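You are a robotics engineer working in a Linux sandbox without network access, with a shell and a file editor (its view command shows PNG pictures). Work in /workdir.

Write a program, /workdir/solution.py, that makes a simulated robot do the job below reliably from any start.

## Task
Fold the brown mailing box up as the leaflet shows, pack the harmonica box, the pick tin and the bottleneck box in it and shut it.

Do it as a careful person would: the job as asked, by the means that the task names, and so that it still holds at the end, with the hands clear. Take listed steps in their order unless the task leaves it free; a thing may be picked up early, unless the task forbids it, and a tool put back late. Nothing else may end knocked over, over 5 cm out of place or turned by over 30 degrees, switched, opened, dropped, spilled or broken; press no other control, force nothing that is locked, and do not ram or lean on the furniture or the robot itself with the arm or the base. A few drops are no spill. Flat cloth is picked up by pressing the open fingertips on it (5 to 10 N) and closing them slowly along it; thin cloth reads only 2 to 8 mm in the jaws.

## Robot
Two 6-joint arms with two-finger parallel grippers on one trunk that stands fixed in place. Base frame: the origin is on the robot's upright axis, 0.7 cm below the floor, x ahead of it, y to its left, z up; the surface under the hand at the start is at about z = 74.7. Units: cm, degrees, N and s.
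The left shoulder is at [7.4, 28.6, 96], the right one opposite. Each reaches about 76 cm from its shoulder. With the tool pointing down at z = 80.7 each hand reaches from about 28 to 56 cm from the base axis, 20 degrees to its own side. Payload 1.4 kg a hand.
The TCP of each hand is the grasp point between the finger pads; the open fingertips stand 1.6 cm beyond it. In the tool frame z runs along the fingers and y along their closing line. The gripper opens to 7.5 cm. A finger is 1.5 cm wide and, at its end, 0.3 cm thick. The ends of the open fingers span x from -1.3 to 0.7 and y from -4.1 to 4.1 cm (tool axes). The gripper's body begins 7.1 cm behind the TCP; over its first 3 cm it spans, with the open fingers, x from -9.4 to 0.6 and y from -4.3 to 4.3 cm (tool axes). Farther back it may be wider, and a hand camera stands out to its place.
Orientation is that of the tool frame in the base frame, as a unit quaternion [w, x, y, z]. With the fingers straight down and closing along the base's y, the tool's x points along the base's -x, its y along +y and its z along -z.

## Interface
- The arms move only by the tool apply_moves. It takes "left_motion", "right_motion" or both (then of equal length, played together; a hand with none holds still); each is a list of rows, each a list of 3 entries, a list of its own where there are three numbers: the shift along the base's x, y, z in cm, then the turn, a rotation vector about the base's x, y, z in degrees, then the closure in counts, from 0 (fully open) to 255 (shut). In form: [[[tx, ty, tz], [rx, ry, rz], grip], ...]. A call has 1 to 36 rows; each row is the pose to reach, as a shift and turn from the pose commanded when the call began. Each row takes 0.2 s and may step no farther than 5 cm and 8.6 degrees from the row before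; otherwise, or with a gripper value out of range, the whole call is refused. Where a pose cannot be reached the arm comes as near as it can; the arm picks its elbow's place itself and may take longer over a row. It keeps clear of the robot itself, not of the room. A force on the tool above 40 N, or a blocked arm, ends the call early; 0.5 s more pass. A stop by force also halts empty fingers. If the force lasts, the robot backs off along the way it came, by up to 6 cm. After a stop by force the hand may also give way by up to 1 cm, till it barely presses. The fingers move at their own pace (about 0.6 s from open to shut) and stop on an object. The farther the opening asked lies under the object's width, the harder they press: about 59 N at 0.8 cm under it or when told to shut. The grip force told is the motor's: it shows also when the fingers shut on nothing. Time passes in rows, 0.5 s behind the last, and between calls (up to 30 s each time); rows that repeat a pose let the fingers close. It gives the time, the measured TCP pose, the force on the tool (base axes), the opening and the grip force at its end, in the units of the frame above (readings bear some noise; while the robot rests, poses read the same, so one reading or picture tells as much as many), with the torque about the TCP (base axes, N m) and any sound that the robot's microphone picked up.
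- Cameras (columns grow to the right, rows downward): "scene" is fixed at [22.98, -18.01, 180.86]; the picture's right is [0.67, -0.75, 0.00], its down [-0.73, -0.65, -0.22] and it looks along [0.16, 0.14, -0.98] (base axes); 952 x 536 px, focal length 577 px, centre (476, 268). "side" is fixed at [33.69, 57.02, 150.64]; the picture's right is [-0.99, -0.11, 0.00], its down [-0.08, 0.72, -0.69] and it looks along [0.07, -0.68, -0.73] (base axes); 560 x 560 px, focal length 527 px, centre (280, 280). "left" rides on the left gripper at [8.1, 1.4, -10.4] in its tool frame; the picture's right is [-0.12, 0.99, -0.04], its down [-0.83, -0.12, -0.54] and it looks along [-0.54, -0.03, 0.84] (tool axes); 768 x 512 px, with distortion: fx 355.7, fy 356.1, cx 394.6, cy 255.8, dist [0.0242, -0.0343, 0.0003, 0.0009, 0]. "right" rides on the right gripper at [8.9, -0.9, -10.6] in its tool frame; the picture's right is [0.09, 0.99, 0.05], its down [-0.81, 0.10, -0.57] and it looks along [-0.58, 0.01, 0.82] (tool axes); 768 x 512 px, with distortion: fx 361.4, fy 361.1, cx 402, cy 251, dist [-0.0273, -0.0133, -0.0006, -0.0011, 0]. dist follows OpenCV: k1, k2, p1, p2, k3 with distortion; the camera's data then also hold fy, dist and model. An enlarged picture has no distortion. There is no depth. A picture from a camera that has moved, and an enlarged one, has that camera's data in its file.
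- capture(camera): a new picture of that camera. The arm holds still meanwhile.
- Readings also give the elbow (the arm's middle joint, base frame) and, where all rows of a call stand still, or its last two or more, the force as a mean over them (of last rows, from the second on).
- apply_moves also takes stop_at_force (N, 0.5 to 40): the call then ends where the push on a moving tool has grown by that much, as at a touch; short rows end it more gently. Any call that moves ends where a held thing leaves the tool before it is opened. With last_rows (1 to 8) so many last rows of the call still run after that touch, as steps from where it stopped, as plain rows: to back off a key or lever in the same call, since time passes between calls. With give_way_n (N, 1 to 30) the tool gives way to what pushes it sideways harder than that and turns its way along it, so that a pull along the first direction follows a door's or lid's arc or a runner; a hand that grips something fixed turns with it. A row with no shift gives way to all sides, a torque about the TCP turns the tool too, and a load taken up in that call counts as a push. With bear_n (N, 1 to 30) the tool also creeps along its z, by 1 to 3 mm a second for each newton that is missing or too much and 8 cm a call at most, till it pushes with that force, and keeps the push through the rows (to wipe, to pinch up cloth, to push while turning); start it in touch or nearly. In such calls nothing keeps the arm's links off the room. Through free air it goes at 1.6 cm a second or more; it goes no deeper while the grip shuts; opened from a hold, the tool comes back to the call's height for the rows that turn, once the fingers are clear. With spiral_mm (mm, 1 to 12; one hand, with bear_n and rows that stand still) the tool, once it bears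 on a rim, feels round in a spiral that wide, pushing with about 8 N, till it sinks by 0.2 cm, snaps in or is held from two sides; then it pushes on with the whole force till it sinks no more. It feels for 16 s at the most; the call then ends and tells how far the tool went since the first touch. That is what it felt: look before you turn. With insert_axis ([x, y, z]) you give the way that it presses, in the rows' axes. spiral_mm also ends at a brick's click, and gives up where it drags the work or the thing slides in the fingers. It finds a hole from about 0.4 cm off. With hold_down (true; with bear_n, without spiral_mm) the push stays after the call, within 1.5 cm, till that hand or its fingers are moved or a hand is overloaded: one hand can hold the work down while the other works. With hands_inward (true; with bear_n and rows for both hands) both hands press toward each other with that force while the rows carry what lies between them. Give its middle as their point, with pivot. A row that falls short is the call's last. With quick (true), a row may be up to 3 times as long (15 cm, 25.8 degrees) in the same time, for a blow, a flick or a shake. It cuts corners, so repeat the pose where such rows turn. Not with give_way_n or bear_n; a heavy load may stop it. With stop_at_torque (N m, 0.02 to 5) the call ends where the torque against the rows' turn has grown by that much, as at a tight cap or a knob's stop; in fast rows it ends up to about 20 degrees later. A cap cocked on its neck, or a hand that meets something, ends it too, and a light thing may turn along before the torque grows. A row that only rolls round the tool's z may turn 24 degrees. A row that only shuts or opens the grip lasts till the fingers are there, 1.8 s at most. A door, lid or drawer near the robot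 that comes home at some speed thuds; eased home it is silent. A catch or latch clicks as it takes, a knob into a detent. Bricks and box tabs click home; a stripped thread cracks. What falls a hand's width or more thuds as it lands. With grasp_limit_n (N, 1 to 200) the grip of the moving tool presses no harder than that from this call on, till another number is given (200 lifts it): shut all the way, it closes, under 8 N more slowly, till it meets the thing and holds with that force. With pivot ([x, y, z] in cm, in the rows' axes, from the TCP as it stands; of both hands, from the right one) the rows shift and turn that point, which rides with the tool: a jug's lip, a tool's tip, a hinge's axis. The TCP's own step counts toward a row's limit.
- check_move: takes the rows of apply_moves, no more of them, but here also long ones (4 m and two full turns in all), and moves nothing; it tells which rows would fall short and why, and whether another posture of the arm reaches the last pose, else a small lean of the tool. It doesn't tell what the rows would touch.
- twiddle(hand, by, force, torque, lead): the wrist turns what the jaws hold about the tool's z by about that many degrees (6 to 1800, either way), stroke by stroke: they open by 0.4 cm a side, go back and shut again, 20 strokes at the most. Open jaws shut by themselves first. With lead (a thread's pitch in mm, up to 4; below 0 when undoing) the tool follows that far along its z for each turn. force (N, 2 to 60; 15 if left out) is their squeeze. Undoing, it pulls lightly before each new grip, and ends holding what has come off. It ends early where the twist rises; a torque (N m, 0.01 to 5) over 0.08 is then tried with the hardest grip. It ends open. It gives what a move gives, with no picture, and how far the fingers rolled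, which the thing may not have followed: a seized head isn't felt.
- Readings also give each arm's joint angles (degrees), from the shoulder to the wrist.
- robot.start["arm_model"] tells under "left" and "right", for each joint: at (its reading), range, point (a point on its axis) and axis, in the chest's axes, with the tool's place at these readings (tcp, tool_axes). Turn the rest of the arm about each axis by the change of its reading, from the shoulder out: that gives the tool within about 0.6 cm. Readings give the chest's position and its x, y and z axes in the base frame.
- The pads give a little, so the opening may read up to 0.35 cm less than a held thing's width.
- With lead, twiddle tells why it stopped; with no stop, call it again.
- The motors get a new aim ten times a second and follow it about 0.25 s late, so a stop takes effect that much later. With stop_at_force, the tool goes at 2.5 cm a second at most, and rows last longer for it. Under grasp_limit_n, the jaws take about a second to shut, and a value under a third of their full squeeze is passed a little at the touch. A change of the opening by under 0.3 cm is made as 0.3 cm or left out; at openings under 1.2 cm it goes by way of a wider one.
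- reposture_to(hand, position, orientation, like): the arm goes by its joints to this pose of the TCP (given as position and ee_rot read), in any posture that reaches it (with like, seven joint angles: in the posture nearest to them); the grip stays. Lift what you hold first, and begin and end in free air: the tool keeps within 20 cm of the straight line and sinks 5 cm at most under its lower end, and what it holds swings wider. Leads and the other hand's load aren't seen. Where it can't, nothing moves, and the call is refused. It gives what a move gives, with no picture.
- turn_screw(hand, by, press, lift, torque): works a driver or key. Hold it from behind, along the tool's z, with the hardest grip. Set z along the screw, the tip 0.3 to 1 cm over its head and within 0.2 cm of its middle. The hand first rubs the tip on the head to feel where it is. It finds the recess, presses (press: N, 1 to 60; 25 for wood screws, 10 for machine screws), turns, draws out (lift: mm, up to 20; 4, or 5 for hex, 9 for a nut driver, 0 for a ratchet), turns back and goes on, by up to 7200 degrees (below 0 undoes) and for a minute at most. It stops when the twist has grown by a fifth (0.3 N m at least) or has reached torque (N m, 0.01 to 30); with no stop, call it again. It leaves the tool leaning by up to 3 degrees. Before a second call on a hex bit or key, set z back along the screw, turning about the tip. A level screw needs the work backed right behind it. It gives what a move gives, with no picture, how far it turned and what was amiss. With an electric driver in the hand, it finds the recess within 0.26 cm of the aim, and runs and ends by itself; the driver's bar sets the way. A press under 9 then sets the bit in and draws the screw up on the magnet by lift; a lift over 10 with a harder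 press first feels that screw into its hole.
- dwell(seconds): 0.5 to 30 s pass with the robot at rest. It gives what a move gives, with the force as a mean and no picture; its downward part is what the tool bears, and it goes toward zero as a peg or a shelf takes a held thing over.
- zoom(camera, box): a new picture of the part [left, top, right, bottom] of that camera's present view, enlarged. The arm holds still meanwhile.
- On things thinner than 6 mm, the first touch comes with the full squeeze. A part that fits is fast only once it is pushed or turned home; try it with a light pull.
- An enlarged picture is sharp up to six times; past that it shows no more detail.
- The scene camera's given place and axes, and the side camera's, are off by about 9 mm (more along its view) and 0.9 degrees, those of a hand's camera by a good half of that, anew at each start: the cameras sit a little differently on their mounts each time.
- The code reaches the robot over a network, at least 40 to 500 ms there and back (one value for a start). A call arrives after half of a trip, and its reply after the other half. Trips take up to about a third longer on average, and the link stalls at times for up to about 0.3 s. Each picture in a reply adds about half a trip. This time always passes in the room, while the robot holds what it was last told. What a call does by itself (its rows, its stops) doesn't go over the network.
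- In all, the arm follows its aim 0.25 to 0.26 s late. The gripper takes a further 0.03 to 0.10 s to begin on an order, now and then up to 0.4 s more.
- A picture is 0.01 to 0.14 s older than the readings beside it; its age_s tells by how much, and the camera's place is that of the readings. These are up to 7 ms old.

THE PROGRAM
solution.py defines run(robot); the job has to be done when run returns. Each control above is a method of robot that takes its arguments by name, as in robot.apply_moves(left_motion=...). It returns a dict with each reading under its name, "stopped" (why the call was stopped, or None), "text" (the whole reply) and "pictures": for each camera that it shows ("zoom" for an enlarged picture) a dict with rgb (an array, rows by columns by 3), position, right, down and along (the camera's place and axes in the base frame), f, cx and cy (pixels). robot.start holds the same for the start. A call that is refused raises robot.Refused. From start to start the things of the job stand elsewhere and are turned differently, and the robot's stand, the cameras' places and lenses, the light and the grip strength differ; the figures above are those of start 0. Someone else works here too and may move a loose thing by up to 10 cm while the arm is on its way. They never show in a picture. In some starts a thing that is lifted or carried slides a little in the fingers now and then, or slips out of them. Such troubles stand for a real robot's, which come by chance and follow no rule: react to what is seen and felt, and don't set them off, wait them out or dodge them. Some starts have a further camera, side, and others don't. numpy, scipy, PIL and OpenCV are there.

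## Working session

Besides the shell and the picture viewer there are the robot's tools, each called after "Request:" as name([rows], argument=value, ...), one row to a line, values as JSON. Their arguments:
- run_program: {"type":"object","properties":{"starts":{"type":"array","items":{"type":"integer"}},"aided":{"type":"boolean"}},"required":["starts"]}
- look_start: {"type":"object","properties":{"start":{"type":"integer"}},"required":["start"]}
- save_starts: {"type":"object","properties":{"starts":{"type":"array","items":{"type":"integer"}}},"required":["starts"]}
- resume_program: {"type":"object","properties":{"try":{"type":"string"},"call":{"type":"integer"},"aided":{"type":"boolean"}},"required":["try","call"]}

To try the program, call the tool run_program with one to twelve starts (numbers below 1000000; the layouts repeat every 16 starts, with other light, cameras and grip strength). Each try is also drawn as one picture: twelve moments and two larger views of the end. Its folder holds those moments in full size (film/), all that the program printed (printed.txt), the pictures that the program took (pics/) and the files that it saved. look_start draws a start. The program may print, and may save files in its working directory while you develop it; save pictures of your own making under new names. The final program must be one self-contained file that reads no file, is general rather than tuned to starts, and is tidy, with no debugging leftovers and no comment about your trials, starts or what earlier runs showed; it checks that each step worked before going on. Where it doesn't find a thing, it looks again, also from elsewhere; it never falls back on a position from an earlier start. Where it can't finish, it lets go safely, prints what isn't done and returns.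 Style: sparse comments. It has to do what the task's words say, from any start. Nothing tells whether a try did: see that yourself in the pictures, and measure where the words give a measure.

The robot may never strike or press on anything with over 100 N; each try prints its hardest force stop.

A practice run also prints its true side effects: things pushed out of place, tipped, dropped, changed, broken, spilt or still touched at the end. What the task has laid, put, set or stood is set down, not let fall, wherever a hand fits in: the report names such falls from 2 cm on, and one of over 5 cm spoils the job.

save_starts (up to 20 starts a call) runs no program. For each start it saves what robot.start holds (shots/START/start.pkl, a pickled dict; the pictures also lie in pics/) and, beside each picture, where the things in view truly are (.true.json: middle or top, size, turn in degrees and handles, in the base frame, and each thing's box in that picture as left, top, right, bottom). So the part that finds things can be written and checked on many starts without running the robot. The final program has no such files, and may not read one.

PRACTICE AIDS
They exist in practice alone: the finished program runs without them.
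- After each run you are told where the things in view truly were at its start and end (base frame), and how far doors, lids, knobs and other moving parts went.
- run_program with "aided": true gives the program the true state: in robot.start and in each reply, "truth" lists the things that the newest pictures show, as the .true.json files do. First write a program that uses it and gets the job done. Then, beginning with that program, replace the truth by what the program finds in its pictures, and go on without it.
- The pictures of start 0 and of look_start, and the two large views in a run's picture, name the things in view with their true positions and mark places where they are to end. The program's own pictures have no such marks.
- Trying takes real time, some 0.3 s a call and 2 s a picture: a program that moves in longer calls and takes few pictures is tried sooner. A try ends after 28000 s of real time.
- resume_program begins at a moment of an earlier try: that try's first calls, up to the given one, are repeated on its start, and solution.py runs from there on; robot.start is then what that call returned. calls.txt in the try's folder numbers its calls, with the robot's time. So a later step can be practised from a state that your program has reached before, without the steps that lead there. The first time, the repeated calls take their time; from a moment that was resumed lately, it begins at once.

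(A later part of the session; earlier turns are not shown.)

```bash
cd /workdir && ls . src exp runs && wc -l src/*.py && cat src/base.py src/model.py src/arm.py
```

```text
.:
__pycache__
dev.py
exp
lg
mk.py
mk.sh
pics
py
runs
shots
solution.py
src
start0
tmp
tools.py

exp:
common.py
e1.py
e2.py
e3.py
e4.py

runs:
002_start5
004_start1
005_start4
006_start4
007_start10
007_start13
007_start4
008_start4

src:
arm.py
base.py
belief.py
devlib.py
devrig.py
model.py
rig.py
view.py
  123 src/arm.py
   63 src/base.py
   58 src/belief.py
  128 src/devlib.py
   85 src/devrig.py
  149 src/model.py
  146 src/rig.py
  147 src/view.py
  899 total
"""Folds a card mailing box from its flat blank, packs three things into it and shuts it."""
import itertools
import re

import cv2
import numpy as np
from scipy.spatial import ConvexHull
from scipy.spatial.transform import Rotation

EX, EY, EZ = np.eye(3)


class Trouble(Exception):
    """A step that can't be finished."""


def V(*values):
    return np.array(values, float)


def unit(v):
    return np.asarray(v, float) / np.linalg.norm(v, axis=-1, keepdims=True)


def dot(a, b):
    return (a * b).sum(-1)


def sind(a):
    return np.sin(np.radians(a))


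def cosd(a):
    return np.cos(np.radians(a))


def atand(y, x):
    return np.degrees(np.arctan2(y, x))


def wrap(a, period=360):
    return (a + period / 2) % period - period / 2


def from_rotvec(v):
    return Rotation.from_rotvec(np.radians(v)).as_matrix()


def rotvec(R):
    return np.degrees(Rotation.from_matrix(R).as_rotvec())


def rot(axis, degrees):
    return cv2.Rodrigues(unit(axis) * np.radians(degrees))[0]


def frame(z, x):
    z = unit(z)
    x = unit(np.asarray(x, float) - z * np.dot(x, z))
    return np.column_stack([x, np.cross(z, x), z])


DOWN = frame(-EZ, -EX)


# ---------------------------------------------------------------- the blank
# Blank frame: origin under the middle of the floor, x across, y toward the lid, z up.

HALF_CARD = 0.15
STATE = ['x', 'y', 'z', 'yaw']


class Panel:
    def __init__(self, name, parent, hinge, outward, outline):
        self.name, self.parent = name, parent
        self.hinge = V(*hinge, HALF_CARD)
        self.axis = np.cross(V(*outward, 0), EZ)
        poly = np.array(outline, float)
        self.outline = poly if cv2.contourArea(np.float32(poly), True) > 0 else poly[::-1]
        hull = cv2.convexHull(np.float32(poly))[:, 0].astype(float)
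        along = np.roll(hull, -1, 0) - hull
        self.normals = along[:, ::-1] * [1, -1] / np.linalg.norm(along, axis=1)[:, None]
        self.offsets = (self.normals * hull).sum(1)


def mirrored(half):
    return half + [(-x, y) for x, y in half[::-1]]


def make_panels():
    panels = [
        Panel('floor', None, (0, 0), (1, 0), mirrored([(8.65, -9.15), (8.65, 9.15)])),
        Panel('front', 'floor', (0, -9.15), (0, -1), mirrored([(8.79, -9.15), (8.79, -14.27), (8.39, -14.27)])),
        Panel('top', 'front', (0, -14.27), (0, -1), mirrored([(8.39, -14.27), (8.39, -14.92)])),
        Panel('inner', 'top', (0, -14.92), (0, -1),
              mirrored([(8.39, -14.92), (8.1, -19.8), (6.52, -19.8), (6.32, -20.1), (3.2, -20.1), (3.0, -19.8)])),
        Panel('back', 'floor', (0, 9.15), (0, 1), mirrored([(8.67, 9.15), (8.67, 14.27), (8.25, 14.27)])),
        Panel('lid', 'back', (0, 14.27), (0, 1), mirrored([(8.25, 14.27), (8.25, 31.56)])),
        Panel('flap', 'lid', (0, 31.56), (0, 1), mirrored([(7.72, 31.56), (6.5, 35.83)]))]
    for s, tag in ((1, '+'), (-1, '-')):
        def on_side(points):
            return [(s * x, y) for x, y in points]
        panels += [
            Panel('side' + tag, 'floor', (s * 8.65, 0), (s, 0),
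                  on_side([(8.65, -8.85), (13.76, -8.85), (13.76, 8.85), (8.65, 8.85)])),
            Panel('front ear' + tag, 'side' + tag, (0, -8.85), (0, -1),
                  on_side([(8.98, -8.85), (13.6, -8.85), (13.6, -12.8), (12.6, -14.77), (8.98, -14.77)])),
            Panel('back ear' + tag, 'side' + tag, (0, 8.85), (0, 1),
                  on_side([(8.98, 8.85), (13.6, 8.85), (13.6, 12.65), (12.6, 14.65), (8.98, 14.65)])),
            Panel('wing' + tag, 'lid', (s * 8.25, 0), (s, 0),
                  on_side([(8.25, 14.89), (9.05, 15.05), (9.9, 15.63), (10.78, 16.62), (11.68, 17.95),
                           (12.5, 19.57), (12.5, 29.2), (8.25, 30.94)]))]
    return {p.name: p for p in panels}


PANELS = make_panels()
NAMES = list(PANELS)
KEYS = STATE + NAMES[1:]


def lineage(name):
    return [] if name == 'floor' else [name] + lineage(PANELS[name].parent)


def make_edge_samples(spacing=0.6):
    """Points on the panels' borders: panel, place, outward direction, and the crease they lie on (0: a cut edge)."""
    rows = []
    slots = [np.array([(a, -8.71), (a, -8.22), (a + 3.66, -8.22), (a + 3.66, -8.71)]) for a in (-6.6, 2.94)]
    for i, panel in enumerate(PANELS.values()):
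        joined = [p for p in PANELS.values() if p.parent and panel.name in (p.name, p.parent)]
        for poly in [panel.outline] + (slots if i == 0 else []):
            for a, b in zip(poly, np.roll(poly, -1, 0)):
                length = np.linalg.norm(b - a)
                if length < 0.6:
                    continue
                t = (b - a) / length
                crease = [NAMES.index(p.name) for p in joined
                          if max(abs(np.cross(p.axis, V(*e, 0) - p.hinge)[2]) for e in (a, b)) < 0.02]
                n = max(1, round(length / spacing))
                rows += [(i, *(a + (b - a) * (k + 0.5) / n), t[1], -t[0], max(crease + [0])) for k in range(n)]
    rows = np.array(rows)
    flat = np.zeros((len(rows), 1))
    return (rows[:, 0].astype(int), np.hstack([rows[:, 1:3], flat + HALF_CARD]),
            np.hstack([rows[:, 3:5], flat]), rows[:, 5].astype(int))


EDGE_PANEL, EDGE_POINT, EDGE_OUT, EDGE_CREASE = make_edge_samples()
MOVED_BY = np.array([[h in lineage(n) for h in NAMES[1:]] for n in NAMES])


class Box(dict):
    """The blank's place on the table and the angle of each crease."""

    def __init__(self, *args, **values):
        super().__init__({k: 0.0 for k in KEYS})
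        self.update(*args, **values)

    @property
    def R(self):
        return rot(EZ, self['yaw'])

    def at(self, x, y, z):
        return V(self['x'], self['y'], self['z']) + self.R @ V(x, y, z)

    def local(self, p):
        return (p - self.at(0, 0, 0)) @ self.R

    def frames(self):
        out = {'floor': (self.R, self.at(0, 0, 0))}
        for name in NAMES[1:]:
            panel = PANELS[name]
            R, t = out[panel.parent]
            turn = rot(panel.axis, self[name])
            out[name] = (R @ turn, t + R @ (panel.hinge - turn @ panel.hinge))
        return out

    def on(self, name, x, y, off=0.0):
        R, t = self.frames()[name]
        return t + R @ V(x, y, HALF_CARD + off)

    def edges(self, eye):
        """The border samples that show from `eye`: index, place, direction, outward direction, face normal."""
        frames = self.frames()
        Rs = np.array([f[0] for f in frames.values()])[EDGE_PANEL]
        ts = np.array([f[1] for f in frames.values()])[EDGE_PANEL]
        P = np.einsum('nij,nj->ni', Rs, EDGE_POINT) + ts
        out = np.einsum('nij,nj->ni', Rs, EDGE_OUT)
        facing = np.sign(((eye - P) * Rs[:, :, 2]).sum(1))
        face = Rs[:, :, 2] * facing[:, None]
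        bend = np.array([0.0] + [self[n] for n in NAMES[1:]])[EDGE_CREASE] * facing
        P = P + HALF_CARD * (face - out * np.tan(np.radians(np.clip(bend, 0, 130)) / 2)[:, None])
        shows = (EDGE_CREASE == 0) | (np.abs(bend) > 35)
        for i, (name, (R, t)) in enumerate(frames.items()):
            a, b = (P - t) @ R - V(0, 0, HALF_CARD), (eye - t) @ R - V(0, 0, HALF_CARD)
            for level in (HALF_CARD - 0.02, 0.02 - HALF_CARD):
                u = (level - a[:, 2]) / (b[2] - a[:, 2] + 1e-9)
                hit = a[:, :2] + u[:, None] * (b - a)[:, :2]
                inside = (hit @ PANELS[name].normals.T < PANELS[name].offsets + 0.05).all(1)
                shows &= ~(inside & (u * np.linalg.norm(b - a, axis=1) > 0.1) & (u < 1) & (EDGE_PANEL != i))
        k = np.flatnonzero(shows)
        return k, P[k], np.cross(Rs[k, :, 2], out[k]), out[k], face[k]

    def jacobian(self, k, P):
        J = np.zeros((len(P), 3, len(KEYS)))
        J[:, :, :3] = np.eye(3)
        J[:, :, 3] = np.radians(np.cross(EZ, P - self.at(0, 0, 0)))
        frames = self.frames()
        for j, name in enumerate(NAMES[1:]):
            R, t = frames[name]
            m = MOVED_BY[EDGE_PANEL[k], j]
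            J[m, :, 4 + j] = np.radians(np.cross(R @ PANELS[name].axis, P[m] - t - R @ PANELS[name].hinge))
        return J


# ---------------------------------------------------------------- the arms
# A hand's place is always that of the middle between its fingertips.

TIP = V(-0.25, 0, 1.6)
WRIST = V(-4.4, 0, -16.67) - TIP
UPPER_ARM, FOREARM, WRIST_LINK = 26.4, 25.23, 7.4
FULL_OPENING = 7.5


class Posture:
    """The joints of an arm whose fingertips are at `tip` with the axes `R` (both may be stacks)."""

    def __init__(self, side, tip, R):
        root = V(6, 30 * side, 96)
        wrist, z = tip + R @ WRIST, R[..., 2]
        out = unit((wrist - root) * [1, 1, 0])
        n = np.cross(EZ, out)
        d = unit(z - n * dot(z, n)[..., None])
        shoulder, knuckle = root + 2 * out, wrist - WRIST_LINK * d
        r, h = dot(knuckle - shoulder, out), (knuckle - shoulder)[..., 2]
        self.stretch = np.hypot(r, h)
        c = np.clip((self.stretch ** 2 - UPPER_ARM ** 2 - FOREARM ** 2) / (2 * UPPER_ARM * FOREARM), -1, 1)
        q2 = atand(r, h) - atand(FOREARM * np.sqrt(1 - c * c), UPPER_ARM + FOREARM * c)
        q3 = np.degrees(np.arccos(c)) + 13.76
        q4 = wrap(atand(dot(d, out), d[..., 2]) - q2 - q3)
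        q5 = np.degrees(np.arcsin(dot(z, n)))
        x0 = np.cross(n, d)
        q6 = atand(dot(np.cross(x0, R[..., 0]), z), dot(x0, R[..., 0]))
        self.q = np.stack([atand(out[..., 1], out[..., 0]), q2, q3, q4, q5, q6], -1)
        elbow = shoulder + UPPER_ARM * (out * sind(q2)[..., None] + EZ * cosd(q2)[..., None])
        self.tip, self.R, self.down = tip, R, d
        self.points, self.axes = [root, shoulder, elbow, knuckle, wrist, wrist], [EZ, n, n, n, x0, z]

    def margin(self):
        """Degrees left to the nearest end of a joint."""
        q = np.abs(self.q)
        return np.min([(50.6 - self.stretch) * 5, 170 - q[..., 2], 87 - q[..., 3], 84 - q[..., 4], 117 - q[..., 5]], 0)

    def links(self):
        """The arm above the hand as (end, end, radius)."""
        _, shoulder, elbow, knuckle, wrist, _ = self.points
        return [(shoulder, elbow, 4.5), (elbow, knuckle, 4.0), (knuckle, wrist, 3.8), (wrist, wrist - 7 * self.axes[4], 3.4)]

    def joint_effects(self):
        return np.array([np.r_[a, np.radians(np.cross(a, self.tip - p))] for a, p in zip(self.axes, self.points)]).T

    def error_terms(self):
        """How the hand's true place depends on the joints' zeros, their sag, their play and the arm's seat."""
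        _, shoulder, elbow, knuckle, wrist, _ = self.points
        masses = [(1.3, (shoulder + elbow) / 2), (0.9, (elbow + knuckle) / 2),
                  (0.45, knuckle + 5 * self.down - 5 * self.axes[4]), (0.35, wrist + 3 * self.axes[5]),
                  (0.7, self.tip + self.R @ V(-3.95, 0, -9.1))]
        load = V(0, *[0.098 * sum(m * (c - self.points[j]) for m, c in masses[j - 1:]) @ np.cross(self.axes[j], EZ)
                      for j in range(1, 6)])
        J = self.joint_effects()
        return np.hstack([J, (J * load)[:, 1:5], (J * np.tanh(load / V(1, 1, 1, 0.1, 0.05, 1)))[:, 3:5], np.eye(6)])


ARM_ERROR = np.r_[np.zeros(6), 0.03, 0.04, 0.25, 0.25, 0.22, 0.05, np.zeros(6)]
ARM_DOUBT = np.r_[0.6, 0.8, 0.6, 2.0, 1.8, 1.8, 0.03, 0.04, 0.1, 0.1, 0.08, 0.05, [0.15] * 3, [0.15] * 3]
JOINT_SCATTER = V(0.14, 0.04, 0.07, 0.12, 0.12, 0.25)


def block(xs, ys, zs):
    return list(itertools.product(xs, ys, zs))


def hand_pieces(opening, camera):
    """The hand as convex pieces, in tool axes from the fingertips: four of the fingers, then body and camera."""
    pieces = []
    for s in (1, -1):
        def ys(thickness):
            return s * opening / 2, s * (opening / 2 + thickness)
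        middle = block((-5.0, 0.75), ys(1.5), [-4.9])
        pieces += [block((-0.55, 0.55), ys(0.25), [0]) + middle,
                   middle + block([-9.15], ys(2.2), [-6.3]) + block((-9.15, 0.85), ys(2.5), [-8.2])]
    wide = max(4.3, opening / 2 + 2.5)
    pieces += [block((-9.15, 0.85), (-wide, wide), (-8.0, -10.8)), block((-9.0, -1.2), (-3, 3), (-10.8, -16)),
               np.array(block((-1.5, 1.5), (-1.3, 1.3), (-1.6, 1.4))) + camera + V(0.5, 0, -0.6),
               np.array(block((-9.5, 0), (-0.7, 0.7), (-1.2, 0))) + camera]
    return [np.array(p, float) for p in pieces]


class Arm:
    def __init__(self, name, start):
        self.name, self.side = name, 1 if name == 'left' else -1
        self.error = ARM_ERROR
        self.read(start)
        self.aim_tip, self.aim_R, self.aim_opening = self.read_tip, self.read_R, self.opening
        self.camera = self.read_R.T @ (V(*start['pictures'][name]['position']) - self.read_tip)

    def read(self, reply):
        w, x, y, z = reply[self.name + '_ee_rot']
        self.read_R = Rotation.from_quat([x, y, z, w]).as_matrix()
        self.read_tip = V(*reply[self.name + '_position']) + self.read_R @ TIP
        self.force = V(*reply.get(self.name + '_mean force', reply[self.name + '_contact_force']))
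        self.opening = reply[self.name + '_grip_width']

    def shift(self, tip, R):
        return Posture(self.side, tip, R).error_terms() @ self.error

    def truly(self, tip, R):
        shift = self.shift(tip, R)
        return tip + shift[3:], from_rotvec(shift[:3]) @ R

    def as_read(self, tip, R):
        shift = self.shift(tip, R)
        shift = self.shift(tip - shift[3:], from_rotvec(-shift[:3]) @ R)
        return tip - shift[3:], from_rotvec(-shift[:3]) @ R

    @property
    def pose(self):
        return self.truly(self.read_tip, self.read_R)

    @property
    def tip(self):
        return self.pose[0]

    @property
    def aim(self):
        return self.truly(self.aim_tip, self.aim_R) + (self.aim_opening,)
```

```bash
cd /workdir && cat src/view.py src/belief.py src/rig.py
```

```text
# ---------------------------------------------------------------- pictures

class View:
    """A picture with its camera. `shift` (turn in degrees about `pivot`, then cm) corrects the camera's place."""

    def __init__(self, pic):
        self.rgb = np.asarray(pic['rgb'])
        self.h, self.w = self.rgb.shape[:2]
        u, _, vt = np.linalg.svd(np.column_stack([pic['right'], pic['down'], pic['along']]))
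        self.R0, self.p0 = u @ vt, V(*pic['position'])
        self.f = V(pic['f'], pic.get('fy') or pic['f'])
        self.c = V(pic['cx'], pic['cy']) - 0.5
        self.dist = np.zeros(5) if pic.get('dist') is None else V(*pic['dist'])
        self.pivot = self.p0
        self.free = np.ones((self.h, self.w), np.uint8)
        self.place(np.zeros(6))
        log = np.log(cv2.GaussianBlur(self.rgb.astype(np.float32), (0, 0), 0.7) + 12)
        self.tones = log @ np.float32([[1 / 3, 1.4, 0.5], [1 / 3, -1.4, 0.5], [1 / 3, 0, -1.0]])

    def place(self, shift):
        self.shift = shift
        turn = from_rotvec(shift[:3])
        self.R, self.p = turn @ self.R0, self.pivot + turn @ (self.p0 - self.pivot) + shift[3:]

    def project(self, P):
        d = (np.asarray(P, float) - self.p) @ self.R
        z = np.maximum(d[..., 2], 0.05)
        x, y = d[..., 0] / z, d[..., 1] / z
        k1, k2, p1, p2, k3 = self.dist
        r = np.minimum(x * x + y * y, 1.1 * ((self.c / self.f) ** 2).sum())
        s = 1 + r * (k1 + r * (k2 + r * k3))
        xc, yc = np.clip(x, -2, 2), np.clip(y, -2, 2)
        return self.c + self.f * np.stack([x * s + 2 * p1 * xc * yc + p2 * (r + 2 * xc * xc),
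                                           y * s + 2 * p2 * xc * yc + p1 * (r + 2 * yc * yc)], -1)

    def rays(self, uv):
        xy = cv2.undistortPoints(((np.reshape(uv, (-1, 1, 2)) - self.c) / self.f), np.eye(3), self.dist)[:, 0]
        d = np.column_stack([xy, np.ones(len(xy))]) @ self.R.T
        return d / np.linalg.norm(d, axis=1)[:, None]

    def on_level(self, uv, z):
        d = self.rays(uv)
        return self.p + d * ((z - self.p[2]) / d[:, 2:])

    def sample(self, image, uv):
        uv = uv.astype(np.float32)
        return cv2.remap(image, uv[..., 0], uv[..., 1], cv2.INTER_LINEAR, borderMode=cv2.BORDER_REPLICATE)

    def hide(self, points, margin=0.0):
        depth = (points - self.p) @ self.R[:, 2]
        if depth.max() > 1.5:
            hull = cv2.convexHull(np.clip(self.project(points[depth > 1]), -5000, 5000).astype(np.int32))
            cv2.fillConvexPoly(self.free, hull, 0)
            cv2.polylines(self.free, [hull], True, 0, int(min(2 * margin * self.f[0] / depth.max() + 3, 400)))

    def shows(self, uv):
        u, v = np.rint(np.clip(uv[..., 0], 0, self.w - 1)).astype(int), np.rint(np.clip(uv[..., 1], 0, self.h - 1)).astype(int)
        return (u > 2) & (u < self.w - 3) & (v > 2) & (v < self.h - 3) & (self.free[v, u] > 0)


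class EdgeLines:
    """For each border sample of the box in a view: the picture's edges near it, and how it moves with the unknowns."""

    def __init__(self, view, box, basis, width):
        k, P, along, out, face = box.edges(view.p)
        uv = view.project(P)
        D = np.stack([view.project(P + 0.01 * e) - uv for e in np.eye(3)], -1) / 0.01
        t = np.einsum('nij,nj->ni', D, along)
        scale = view.f[0] / np.maximum((P - view.p) @ view.R[:, 2], 1)
        keep = view.shows(uv) & (np.linalg.norm(t, axis=1) > 0.2 * scale) & ((P - view.p) @ view.R[:, 2] > 2)
        k, P, out, face, uv, D, t, scale = (a[keep] for a in (k, P, out, face, uv, D, t, scale))
        self.k, self.uv = k, uv
        self.weight = np.minimum(np.linalg.norm(t, axis=1) / scale, 1) * np.where(EDGE_CREASE[k] > 0, 0.4, 1.0)
        t = t / np.linalg.norm(t, axis=1)[:, None]
        n = t[:, ::-1] * [1, -1]
        n = n * np.where(np.einsum('ni,nij,nj->n', n, D, out) < 0, -1, 1)[:, None]
        self.n = n
        g = np.einsum('ni,nij->nj', n, D)
        self.J = np.hstack([np.einsum('nj,njk->nk', g, box.jacobian(k, P)),
                            -np.radians(np.cross(P - view.pivot - view.shift[3:], g)), -g]) @ basis
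        self.sigma = np.hypot(0.6, scale * np.where(EDGE_CREASE[k] > 0, 0.09, 0.04))
        self.spread = np.linalg.norm(self.J, axis=1) * width
        self.at, self.strength = np.zeros((len(k), 6)), np.zeros((len(k), 6))
        if not len(k):
            return
        reach = int(np.clip(np.max(2.5 * self.spread + 3 * self.sigma), 8, 90))
        steps = np.arange(-reach - 3, reach + 4)
        grid = uv[:, None] + steps[None, :, None] * n[:, None]
        side = (np.clip(0.12 * scale, 1, 2.5)[:, None] * t)[:, None]
        profile = sum(view.sample(view.tones, grid + j * side) for j in range(-2, 3)) / 5
        step = (profile[:, 4:] + profile[:, 3:-1] - profile[:, 1:-3] - profile[:, :-4]) / 2
        size = np.linalg.norm(step, axis=2)
        cut_shows = (EDGE_CREASE[k] == 0) & (-2 * HALF_CARD * (g * face).sum(1) > 1.0)
        size[cut_shows[:, None] & (step[:, :, 0] > 0)] *= 0.15
        a, b, c = size[:, :-2], size[:, 1:-1], size[:, 2:]
        peak = (b >= a) & (b > c) & view.shows(grid[:, 3:-3])
        floor = 0.03 + 2 * np.percentile(size, 35, axis=1)[:, None]
        strength = np.where(peak, b ** 3 / (b ** 3 + floor ** 3), 0)
        at = steps[3:-3] + np.clip(0.5 * (a - c) / np.minimum(a - 2 * b + c, -1e-6), -0.5, 0.5)
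        rank = strength * np.exp(-0.5 * (at / (2 * self.spread + 4 * self.sigma)[:, None]) ** 2)
        best = np.argsort(-rank, 1)[:, :6]
        self.at, self.strength = np.take_along_axis(at, best, 1), np.take_along_axis(strength, best, 1)


CLUTTER = 0.12


def settle(lines, x, x0, blurs):
    """Robust least squares on edge candidates, from blurred to sharp; unknowns are in units of their doubt."""
    J, at, strength, sigma, weight = lines.J, lines.at, lines.strength, lines.sigma, lines.weight
    for blur in blurs:
        s = np.hypot(sigma, blur)
        r = at - (J @ x)[:, None]
        like = strength * np.exp(-0.5 * (r / s[:, None]) ** 2)
        share = like / (like.sum(1) + CLUTTER)[:, None] * (0.35 * weight / s ** 2)[:, None]
        H = (J * share.sum(1)[:, None]).T @ J + np.eye(len(x))
        x = x + np.linalg.solve(H, J.T @ (share * r).sum(1) - (x - x0))
    like = (strength * np.exp(-0.5 * ((at - (J @ x)[:, None]) / s[:, None]) ** 2)).max(1)
    return x, H, like, 0.35 * weight @ np.log(1 + like / CLUTTER) - 0.5 * (x - x0) @ (x - x0)


class Fit:
    """Fits the box and the camera's shift to a view's edges; they are `mean` + `basis` @ x, with x of spread 1."""

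    def __init__(self, view, mean, basis, start=None, tries=12):
        rng = np.random.default_rng(0)
        self.x = np.zeros(basis.shape[1]) if start is None else start
        stages = [(1.0, tries), (0.5, tries // 2), (0.2, tries // 4), (0.05, 1), (0.0, 1)]
        for width, starts in stages[0 if start is None else 2:]:
            self.put(view, mean + basis @ self.x)
            lines = EdgeLines(view, self.box, basis, width)
            blurs = [lines.spread * b for b in (0.7, 0.5, 0.35, 0.35, 0.25, 0.18, 0.12, 0.08, 0.05, 0.05)]
            runs = [settle(lines, rng.normal(size=len(self.x)) * width * 0.8 * (j > 1), -self.x,
                           blurs[(0, 5, 2)[min(j, 2)]:]) for j in range(max(starts, 1))]
            step, self.H, like, self.score = max(runs, key=lambda r: r[3])
            self.x = self.x + step
        self.put(view, mean + basis @ self.x)
        cut, panel = lines.weight * (EDGE_CREASE[lines.k] == 0), EDGE_PANEL[lines.k]
        self.support = float(cut @ like / (cut.sum() + 1e-6))
        self.seen = dict(zip(NAMES, np.bincount(panel, cut, len(NAMES))))
        self.found = dict(zip(NAMES, np.bincount(panel, cut * like, len(NAMES))))

    def put(self, view, values):
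        self.box = Box(zip(KEYS, values))
        view.place(values[len(KEYS):])


class Belief:
    """A Kalman estimate of the box, of both arms' errors and of where the cameras truly sit."""

    def __init__(self):
        mount, stand = np.r_[[0.4] * 3, [0.4] * 3], np.r_[[1.0] * 3, [0.9] * 3]
        parts = {'box': (0, np.full(len(KEYS), 0.1)), 'left arm': (ARM_ERROR, ARM_DOUBT), 'right arm': (ARM_ERROR, ARM_DOUBT),
                 'left': (0, mount), 'right': (0, mount), 'scene': (0, stand), 'side': (0, stand)}
        ends = np.cumsum([len(doubt) for _, doubt in parts.values()])
        self.part = {name: slice(end - len(parts[name][1]), end) for name, end in zip(parts, ends)}
        self.x = np.concatenate([mean + 0 * doubt for mean, doubt in parts.values()])
        self.C = np.diag(np.concatenate([doubt for _, doubt in parts.values()]) ** 2)

    @property
    def box(self):
        return Box(zip(KEYS, self.x))

    def doubt(self, key):
        return np.sqrt(self.C.diagonal()[KEYS.index(key)])

    def expect(self, key, value, doubt):
        i = KEYS.index(key)
        self.C[i, :] = self.C[:, i] = 0
        self.x[i], self.C[i, i] = value, doubt ** 2

    def loosen(self, keys, doubt):
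        for i in map(KEYS.index, keys):
            self.C[i, i] += doubt ** 2

    def measure(self, A, values, noise):
        gain = self.C @ A.T @ np.linalg.inv(A @ self.C @ A.T + noise ** 2 * np.eye(len(A)))
        self.x += gain @ (values - A @ self.x)
        self.C -= gain @ A @ self.C

    def prior(self, view):
        """Mean and basis of the box and the view's shift, and how the whole estimate follows them."""
        M = np.vstack([np.eye(len(self.x))[self.part['box']], view.terms])
        cov = M @ self.C @ M.T
        cov[-6:, -6:] += view.scatter
        basis = np.linalg.cholesky(cov + 1e-8 * np.eye(len(cov)))
        return M @ self.x, basis, np.linalg.solve(basis, M @ self.C).T

    def absorb(self, view, guesses=(), least=0.35):
        """Takes in a view of the box; `guesses` are other states to start the search from."""
        mean, basis, follow = self.prior(view)
        fits = [Fit(view, mean, basis)]
        for guess in guesses:
            rows = [KEYS.index(k) for k in guess]
            start = np.linalg.lstsq(basis[rows], V(*guess.values()) - mean[rows], rcond=None)[0]
            fits.append(Fit(view, mean, basis, start))
        fit = max(fits, key=lambda f: f.score)
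        fit.good = fit.support > least and sum(fit.found.values()) > 15
        if fit.good:
            self.x += follow @ fit.x
            self.C -= follow @ (np.eye(len(mean)) - np.linalg.inv(fit.H)) @ follow.T
        view.place((mean + basis @ fit.x * fit.good)[len(KEYS):])
        return fit


# ---------------------------------------------------------------- the robot

def find_fingertip(view, tip, R, y):
    """The picture point of the fingertip's corner that is expected at `y` along the closing line, or None."""
    centre = view.project(tip + R @ V(0.55, y, 0))
    up = unit(centre - view.project(tip + R @ V(0.6, y + 0.05 * np.sign(y), -1)))
    right, k, step = V(-up[1], up[0]), view.f[0] / np.linalg.norm(tip - view.p), 0.02
    a, b = np.arange(-1.8, 1.8, step), np.arange(1.8, -3, -step)
    red = view.sample(view.rgb, centre + k * (a[None, :, None] * right + b[:, None, None] * up)).max(2)
    dark = cv2.threshold(red, 0, 1, cv2.THRESH_BINARY_INV + cv2.THRESH_OTSU)[1]
    count, labels, stats, _ = cv2.connectedComponentsWithStats(dark)
    if count < 2:
        return None
    i = 1 + np.argmax(stats[1:, cv2.CC_STAT_AREA])
    finger, top = labels == i, stats[i, cv2.CC_STAT_TOP]
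    if not 3 < top < len(b) - 55 or finger[top + 10].sum() * step > 0.75 or finger[top + 50].sum() * step > 1.6:
        return None
    return centre + k * ((a[0] + np.flatnonzero(finger[top + 4]).mean() * step) * right + (b[top] + step / 2) * up)


class Rig:
    def __init__(self, robot):
        self.robot = robot
        self.left, self.right = self.arms = [Arm(name, robot.start) for name in ('left', 'right')]
        self.fixed = {name: View(pic) for name, pic in robot.start['pictures'].items() if name in ('scene', 'side')}
        self.belief = Belief()
        for arm in self.arms:
            arm.error = self.belief.x[self.belief.part[arm.name + ' arm']]

    @property
    def box(self):
        return self.belief.box

    def other(self, arm):
        return self.right if arm is self.left else self.left

    def call(self, control, **arguments):
        reply = getattr(self.robot, control)(**arguments)
        if 'left_position' in reply:
            for arm in self.arms:
                arm.read(reply)
        return reply

    def move(self, paths, step=3.0, turn=7.0, rest=0, **options):
        """Takes the hands through waypoints (tip, axes, opening) together; what is left out or None stays."""
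        now, rows = {arm: arm.aim for arm in paths}, {arm: [] for arm in paths}
        for i in range(max(map(len, paths.values()))):
            goal = {arm: tuple(old if new is None else new for new, old in
                               itertools.zip_longest(path[min(i, len(path) - 1)], now[arm])) for arm, path in paths.items()}
            turns = {arm: rotvec(goal[arm][1] @ now[arm][1].T) for arm in paths}
            count = int(np.ceil(max(max(np.linalg.norm(goal[arm][0] - now[arm][0]) / step,
                                        np.linalg.norm(turns[arm]) / turn, 0.5) for arm in paths) - 0.01))
            for arm, j in itertools.product(paths, range(1, count + 1)):
                tip = now[arm][0] + (goal[arm][0] - now[arm][0]) * j / count
                rows[arm].append(arm.as_read(tip, from_rotvec(turns[arm] * j / count) @ now[arm][1]) + (goal[arm][2],))
            now = goal
        for arm in paths:
            rows[arm] += rows[arm][-1:] * rest
        return all(self.play({arm: r[i:i + 36] for arm, r in rows.items()}, options)
                   for i in range(0, len(rows[next(iter(paths))]), 36))

    def play(self, rows, options):
        motions = {arm.name + '_motion': [
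            [(tip - R @ TIP - arm.aim_tip + arm.aim_R @ TIP).tolist(), rotvec(R @ arm.aim_R.T).tolist(),
             int(np.clip(round(255 * (1 - opening / FULL_OPENING)), 0, 255))] for tip, R, opening in r] for arm, r in rows.items()}
        reply = self.call('apply_moves', **motions, **options)
        ended = reply['stopped'] or re.search(r'out of reach|stopped in row|short by', reply['text'])
        row = re.search(r'row (\d+)', reply['text'])
        for arm, r in rows.items():
            arm.aim_tip, arm.aim_R, arm.aim_opening = r[min(int(row.group(1)), len(r)) - 1 if ended and row else -1]
            if ended:
                arm.aim_tip, arm.aim_R = arm.read_tip, arm.read_R
        return not ended

    def go(self, arm, tip=None, R=None, opening=None, **options):
        return self.move({arm: [(tip, R, opening)]}, **options)

    def home_in(self, arm, tip, within=0.12, axes=np.eye(3), tries=3, most=1.5):
        """Makes up for the soft joints, along the given axes, till the hand is where it should be."""
        for _ in range(tries):
            miss = (tip - arm.tip) @ np.transpose(axes) @ axes
            size = np.linalg.norm(miss)
            if size < within:
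                return True
            self.go(arm, arm.aim[0] + miss * min(1, most / size))
        return False

    def view(self, camera, centre=None, size=None):
        """A new picture, enlarged to `size` cm around `centre` if that is given, placed by the present estimate."""
        arm = {'left': self.left, 'right': self.right}.get(camera)
        if centre is None:
            view = View(self.call('capture', camera=camera)['pictures'][camera])
        else:
            whole = self.view(camera) if arm else self.fixed[camera]
            if not arm:
                whole.place(self.belief.x[self.belief.part[camera]].copy())
            half = min(whole.f[0] * size / 2 / np.linalg.norm(centre - whole.p), whole.h / 2 - 1)
            middle = np.clip(whole.project(centre), half, V(whole.w, whole.h) - half)
            part = [int(v) for v in (*(middle - half), *(middle + half))]
            view = View(self.call('zoom', camera=camera, box=part)['pictures']['zoom'])
        return self.placed(view, camera)

    def placed(self, view, camera):
        arm = {'left': self.left, 'right': self.right}.get(camera)
        part = self.belief.part
        view.terms = np.zeros((6, len(self.belief.x)))
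        if arm:
            posture = Posture(arm.side, arm.read_tip, arm.read_R)
            J = posture.joint_effects() * JOINT_SCATTER
            view.pivot, view.scatter = arm.read_tip, J @ J.T + np.diag(np.repeat([0.1, 0.04], 3) ** 2)
            view.terms[:, part[camera + ' arm']] = posture.error_terms()
            view.terms[:, part[camera]] = np.kron(np.eye(2), arm.read_R)
        else:
            view.terms[:, part[camera]] = np.eye(6)
            view.scatter = np.diag(np.repeat([0.015, 0.03], 3) ** 2)
        view.place(view.terms @ self.belief.x)
        for each in self.arms:
            tip, R = each.pose
            for piece in hand_pieces(each.opening, each.camera)[:6 if each is arm else None]:
                view.hide(tip + piece @ R.T, 0.25 if each is arm else 0.6)
            for a, b, radius in Posture(each.side, tip, R).links() if each is not arm else []:
                view.hide(np.linspace(a, b, 6), radius + 0.5)
        return view

    def look(self, camera, guesses=(), centre=None, size=None):
        self.last_view = self.view(camera, centre, size)
        return self.belief.absorb(self.last_view, guesses)

    def sight_fingers(self, arm):
        """Learns from the fingertips in a hand's picture how its camera sits on the hand."""
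        view = self.view(arm.name, arm.tip, 10)
        view.place(np.zeros(6))
        ys = [0.0] if arm.opening < 0.3 else [s * (arm.opening / 2 + 0.12) for s in (1, -1)]
        found = [find_fingertip(view, arm.read_tip, arm.read_R, y) for y in ys]
        if any(uv is None for uv in found):
            return False
        corners = arm.read_tip + np.array([(0.55, y, 0) for y in ys]) @ arm.read_R.T
        expected = view.project(corners)
        A = np.zeros((expected.size, len(self.belief.x)))
        for j, nudge in enumerate(np.kron(np.eye(2), arm.read_R).T):
            view.place(0.05 * nudge)
            A[:, self.belief.part[arm.name].start + j] = (view.project(corners) - expected).ravel() / 0.05
        self.belief.measure(A, (np.array(found) - expected).ravel(), 0.003 * view.f[0])
        return True
```

```bash
cd /workdir && cat src/devrig.py mk.py exp/common.py tools.py dev.py; ls exp; cat py lg
```

```text
import pickle, time, base64, zlib
np.set_printoptions(suppress=True, precision=2, linewidth=220)
TR={'left side':'side-','right side':'side+','left front ear':'front ear-','right front ear':'front ear+','left back ear':'back ear-','right back ear':'back ear+','front wall':'front','wall top':'top','inner wall':'inner','back wall':'back','lid':'lid','left lid wing':'wing-','right lid wing':'wing+','lid flap':'flap'}
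AB={'side-':'S-','side+':'S+','front ear-':'FE-','front ear+':'FE+','back ear-':'BE-','back ear+':'BE+','front':'F','top':'T','inner':'I','back':'B','lid':'L','wing-':'W-','wing+':'W+','flap':'FL'}
def truebox(T):
    b=T['base']; B=Box(x=b['centre'][0],y=b['centre'][1],z=(b['centre'][2]+sum(b['foot_top_z']))/3-0.15,yaw=b['yaw'])
    for k,v in TR.items():
        if k in T: B[v]=T[k]['now']
    return B
def draw(view,box,col=(0,255,0),im=None,r=20):
    if im is None: im=view.rgb[:,:,::-1].copy()
    k,P,*_=box.edges(view.p); UV=view.project(P)
    for kk,uv,ok in zip(k,UV,view.shows(UV)):
        if ok: cv2.circle(im,(int(uv[0]*16),int(uv[1]*16)),r,col if not EDGE_CREASE[kk] else (255,128,0),-1,cv2.LINE_AA,4)
    return im
SAVED=None
class Dev:
    quiet=False
    def __init__(self, robot):
        self.truth={}; self.n=0; self.shots=[]; self.t=0; self.tag=''; self.fresh=set()
        if SAVED is None:
            super().__init__(robot)
        else:
            d=pickle.loads(zlib.decompress(base64.b64decode(SAVED)))
            def make(cls,v):
                o=cls.__new__(cls); o.__dict__.update(v); return o
            self.robot=robot; self.belief=make(Belief,d.pop('belief'))
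            self.left,self.right=self.arms=[make(Arm,a) for a in d.pop('arms')]
            self.fixed={k:make(View,v) for k,v in d.pop('fixed').items()}
            self.__dict__.update(d)
            for a in self.arms: a.error=self.belief.x[self.belief.part[a.name+' arm']]
        self.take(robot.start)
    def mark(self,name):
        self.call('dwell',seconds=0.5)
        d={k:v for k,v in self.__dict__.items() if k not in('robot','left','right','shots','last_view','reply')}
        d['belief']=self.belief.__dict__; d['arms']=[a.__dict__ for a in self.arms]
        d['fixed']={k:{a:b for a,b in v.__dict__.items() if a not in('rgb','tones','free')} for k,v in self.fixed.items()}
        open('mark_%s.txt'%name,'w').write(base64.b64encode(zlib.compress(pickle.dumps(d))).decode())
        self.log('MARK',name,self.n)
    def log(self,*a):
        with open('log.txt','a') as f: print(*a,file=f)
    def take(self,r):
        self.t=r.get('t',self.t); self.reply=r; self.fresh=set()
        for t in r.get('truth') or []:
            k=t['name'].replace('brown mailing box','').strip() or 'base'; self.truth[k]=t; self.fresh.add(TR.get(k,k))
    def call(self,control,**kw):
        self.n+=1
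        r=super().call(control,**kw); self.take(r)
        if control not in('zoom','capture','check_move'):
            extra=[l for l in r['text'].split('\n') if not re.match(r'(t:|left_|right_|chest|left joints|right joints)',l)]
            if extra: self.log('   !! [%d]'%self.n,r['stopped'],extra)
        return r
    def keep(self,view,cam,box=None):
        name='v%04d'%self.n
        cv2.imwrite(name+'.jpg',view.rgb[:,:,::-1] if box is None else draw(view,box),[1,85])
        self.shots.append(dict(n=self.n,cam=cam,tag=self.tag))
        pickle.dump(self.shots,open('shots.pkl','wb'))
    def look(self,camera,*a,**kw):
        before=(self.belief.x.copy(),self.belief.C.astype(np.float64))
        fit=super().look(camera,*a,**kw)
        v=self.last_view
        self.keep(v,camera,self.box)
        d={a:b for a,b in v.__dict__.items() if a not in('rgb','tones','free')}
        pickle.dump(dict(view=d,rgb=cv2.imencode('.jpg',v.rgb,[1,97,cv2.IMWRITE_JPEG_SAMPLING_FACTOR,0x111111])[1],free=cv2.imencode('.png',v.free)[1],before=before,truth=self.truth,fresh=self.fresh,a=a,kw=kw,cam=camera,tag=self.tag),open('f%04d.pkl'%self.n,'wb'))
        self.state('%s sup %.2f%s'%(camera[0],fit.support,'' if fit.good else ' BAD'))
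        return fit
    def snap(self,tag=None,cam='scene',size=36,at=(0,0,3)):
        if tag is not None: self.tag=tag
        v=self.view(cam,*((self.box.at(*at),size) if cam in('scene','side') else ()))
        self.keep(v,cam); self.state('snap')
    def state(self,note=''):
        b=self.box; s=''
        if 'base' in self.truth:
            T=truebox(self.truth); tl=self.truth['base']['tilt']
            s='box %.1f %.1f %.0f%s (%+.1f %+.1f %+.1f %+.0f) '%(T['x'],T['y'],T['yaw'],' TILT%d'%tl if tl else '',b['x']-T['x'],b['y']-T['y'],b['z']-T['z'],wrap(b['yaw']-T['yaw']))
            s+=' '.join('%s=%.0f%s%s'%(AB[k],T[k],'' if k in self.fresh else '?','(%.0f)'%b[k] if abs(b[k]-T[k])>3 and note[1:5]==' sup' else '') for k in AB if abs(T[k])>0.6 or abs(b[k])>3)
        else:
            s='est %.1f %.1f %.2f %.0f '%(b['x'],b['y'],b['z'],b['yaw'])+' '.join('%s=%.0f'%(AB[k],b[k]) for k in AB if abs(b[k])>2)
        f=lambda v,d:'['+' '.join('%.*f'%(d,x) for x in v)+']'
        self.log('[%d] %s %s:'%(self.n,self.tag,note),s,*['| %s%s F%s'%(a.name[0].upper(),f(b.local(a.tip),1),f(a.force@b.R,0)) for a in self.arms if np.linalg.norm(b.local(a.tip)-V(0,5,0))<33])
    def adopt(self,keys=None,doubt=1.0):
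        T=truebox(self.truth)
        for k in keys or [k for k in NAMES[1:] if k in self.fresh]: self.belief.expect(k,T[k],doubt)
import sys,glob,os,re,py_compile
args=sys.argv[1:]; mark=None
if '-m' in args:
    i=args.index('-m'); mark=args[i+1]; del args[i:i+2]
parts=['base','model','arm','view','belief','rig']+[p for p in ('plan','find','job') if os.path.exists(f'/workdir/src/{p}.py')]+['devrig']
s=''.join(open(f'/workdir/src/{p}.py').read() for p in parts)
if mark:
    run,name=mark.split(':'); d=glob.glob(f'/workdir/runs/{run}*')[0]
    s+='SAVED=%r\nSTAGE=%r\n'%(open(f'{d}/mark_{name}.txt').read(),name)
    print(d,re.search(r'MARK %s (\d+)'%name,open(d+'/log.txt').read()).group(0))
else: s+='STAGE=None\n'
for a in args: s+=open(a).read() if os.path.exists(a) else a+'\n'
open('/workdir/solution.py','w').write(s); py_compile.compile('/workdir/solution.py',doraise=True)
class G(Dev,Rig): pass
def boot(g):
    T=truebox(g.truth); L,R=g.arms
    for k,d in (('x',.05),('y',.05),('z',.05),('yaw',.5)): g.belief.expect(k,T[k],d)
    b=g.box; c=b.at(0,3,0)
    for a in (L,R):
        o=g.other(a)
        g.go(o,V(28,36*o.side,96),DOWN,step=4.5)
        head=unit((c-V(6,30*a.side,0))*[1,1,0])
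        for i,(t,yaw,h) in enumerate(((0.3,0,12),(0.3,60,9),(0.7,-50,6))):
            Rm=frame(head*t-EZ,rot(EZ,yaw)@-head); p=c+EZ*h
            while Posture(a.side,p,Rm).margin()<6: p=p-head
            g.go(a,p,Rm,7.5 if i==0 else 0,step=4.5,rest=1); g.tag='cal'
            if i<2: g.log('fingers',g.sight_fingers(a),g.belief.x[g.belief.part[a.name]])
            g.look(a.name)
    g.go(R,V(28,-36,96),DOWN,step=4.5)
    g.look('scene',centre=c,size=56); g.look('side',centre=c,size=56)
    g.log(g.belief.x[18:])
    g.mark('boot')
import numpy as np, cv2, json, glob, pickle, sys, os
def lastrun(k=1): return sorted(glob.glob('/workdir/runs/*'),key=lambda f:(int(os.path.basename(f).split('_')[0]),os.path.getmtime(f)))[-k]
def load(f):
    c=json.load(open(f[:-4]+'.json')); c={k:(np.array(v) if isinstance(v,list) else v) for k,v in c.items()}
    c['rgb']=cv2.imread(f)[:,:,::-1].copy(); return c
_c={}
def pic(run,n):
    if run not in _c:
        fs=sorted([f for f in glob.glob(f'{run}/pics/*.png') if not os.path.basename(f).startswith('000_')],key=lambda f:int(os.path.basename(f).split('_')[0]))
        S=pickle.load(open(run+'/shots.pkl','rb')); _c[run]=dict(zip([s['n'] for s in S],fs[-len(S):]))
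    return load(_c[run][n])
def proj(c,P):
    d=np.asarray(P,float)-c['position']; z=d@c['along']; x=d@c['right']/z; y=d@c['down']/z
    if 'dist' in c:
        k1,k2,p1,p2,k3=c['dist']; r=x*x+y*y; s=1+k1*r+k2*r*r+k3*r**3
        x,y=x*s+2*p1*x*y+p2*(r+2*x*x),y*s+p1*(r+2*y*y)+2*p2*x*y
    return np.stack([c['cx']+c['f']*x,c['cy']+c.get('fy',c['f'])*y],-1)
def sheet(ims,cols,h,out,labels=None):
    T=[]
    for i,im in enumerate(ims):
        im=cv2.resize(im,(int(im.shape[1]*h/im.shape[0]),h),interpolation=cv2.INTER_AREA)
        if labels: 
            cv2.putText(im,labels[i],(3,16),0,0.55,(0,0,0),3); cv2.putText(im,labels[i],(3,16),0,0.55,(255,255,255),1)
        T.append(im)
    rows=[np.hstack(T[i:i+cols]) for i in range(0,len(T),cols)]
    W=max(r.shape[1] for r in rows)
    cv2.imwrite(out,np.vstack([np.pad(r,((0,2),(0,W-r.shape[1]),(0,0))) for r in rows]))
if __name__=='__main__':
    import argparse
    a=argparse.ArgumentParser(); a.add_argument('-r',default=None); a.add_argument('-t',default=''); a.add_argument('-c',type=int,default=4); a.add_argument('-H',type=int,default=330); a.add_argument('-n',default=None); a.add_argument('-g',type=float,default=1.0)
    a=a.parse_args(); run=lastrun() if a.r is None else (lastrun(int(a.r)) if a.r.isdigit() and len(a.r)<3 else glob.glob(f'/workdir/runs/{a.r}*')[0])
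    import re
    S=pickle.load(open(run+'/shots.pkl','rb')); ims=[];lab=[]
    for s in S:
        if not re.search(a.t,s['tag']): continue
        if a.n and not eval(a.n,{'n':s['n']}): continue
        im=cv2.imread(run+'/v%04d.jpg'%s['n'])
        if s['cam']=='scene' and not s['tag'].startswith('full'): im=im[:,178:774]
        if a.g!=1: im=(255*(im/255.)**a.g).astype(np.uint8)
        ims.append(im.copy()); lab.append(f"{s['n']} {s['tag']}")
    sheet(ims,a.c,a.H,'/workdir/tmp/v.png',lab); print(run,len(ims))
import sys,os; sys.path.insert(0,'/workdir')
from tools import *
for f in ['base','model','arm','view','belief','rig','plan','find','job','devrig']:
    if os.path.exists(f'/workdir/src/{f}.py'): exec(compile(open(f'/workdir/src/{f}.py').read(),f'/workdir/src/{f}.py','exec'))
common.py
e1.py
e2.py
e3.py
e4.py
#!/bin/bash
cd /workdir; OMP_NUM_THREADS=1 OPENBLAS_NUM_THREADS=1 PYTHONPATH=/workdir:$PYTHONPATH python3 "$@"
#!/bin/bash
cd /workdir; if [ -n "$1" ]; then d=$(ls -d runs/$1* | head -1); else d=$(ls -dt runs/* | head -1); fi; echo $d; cat $d/log.txt
```

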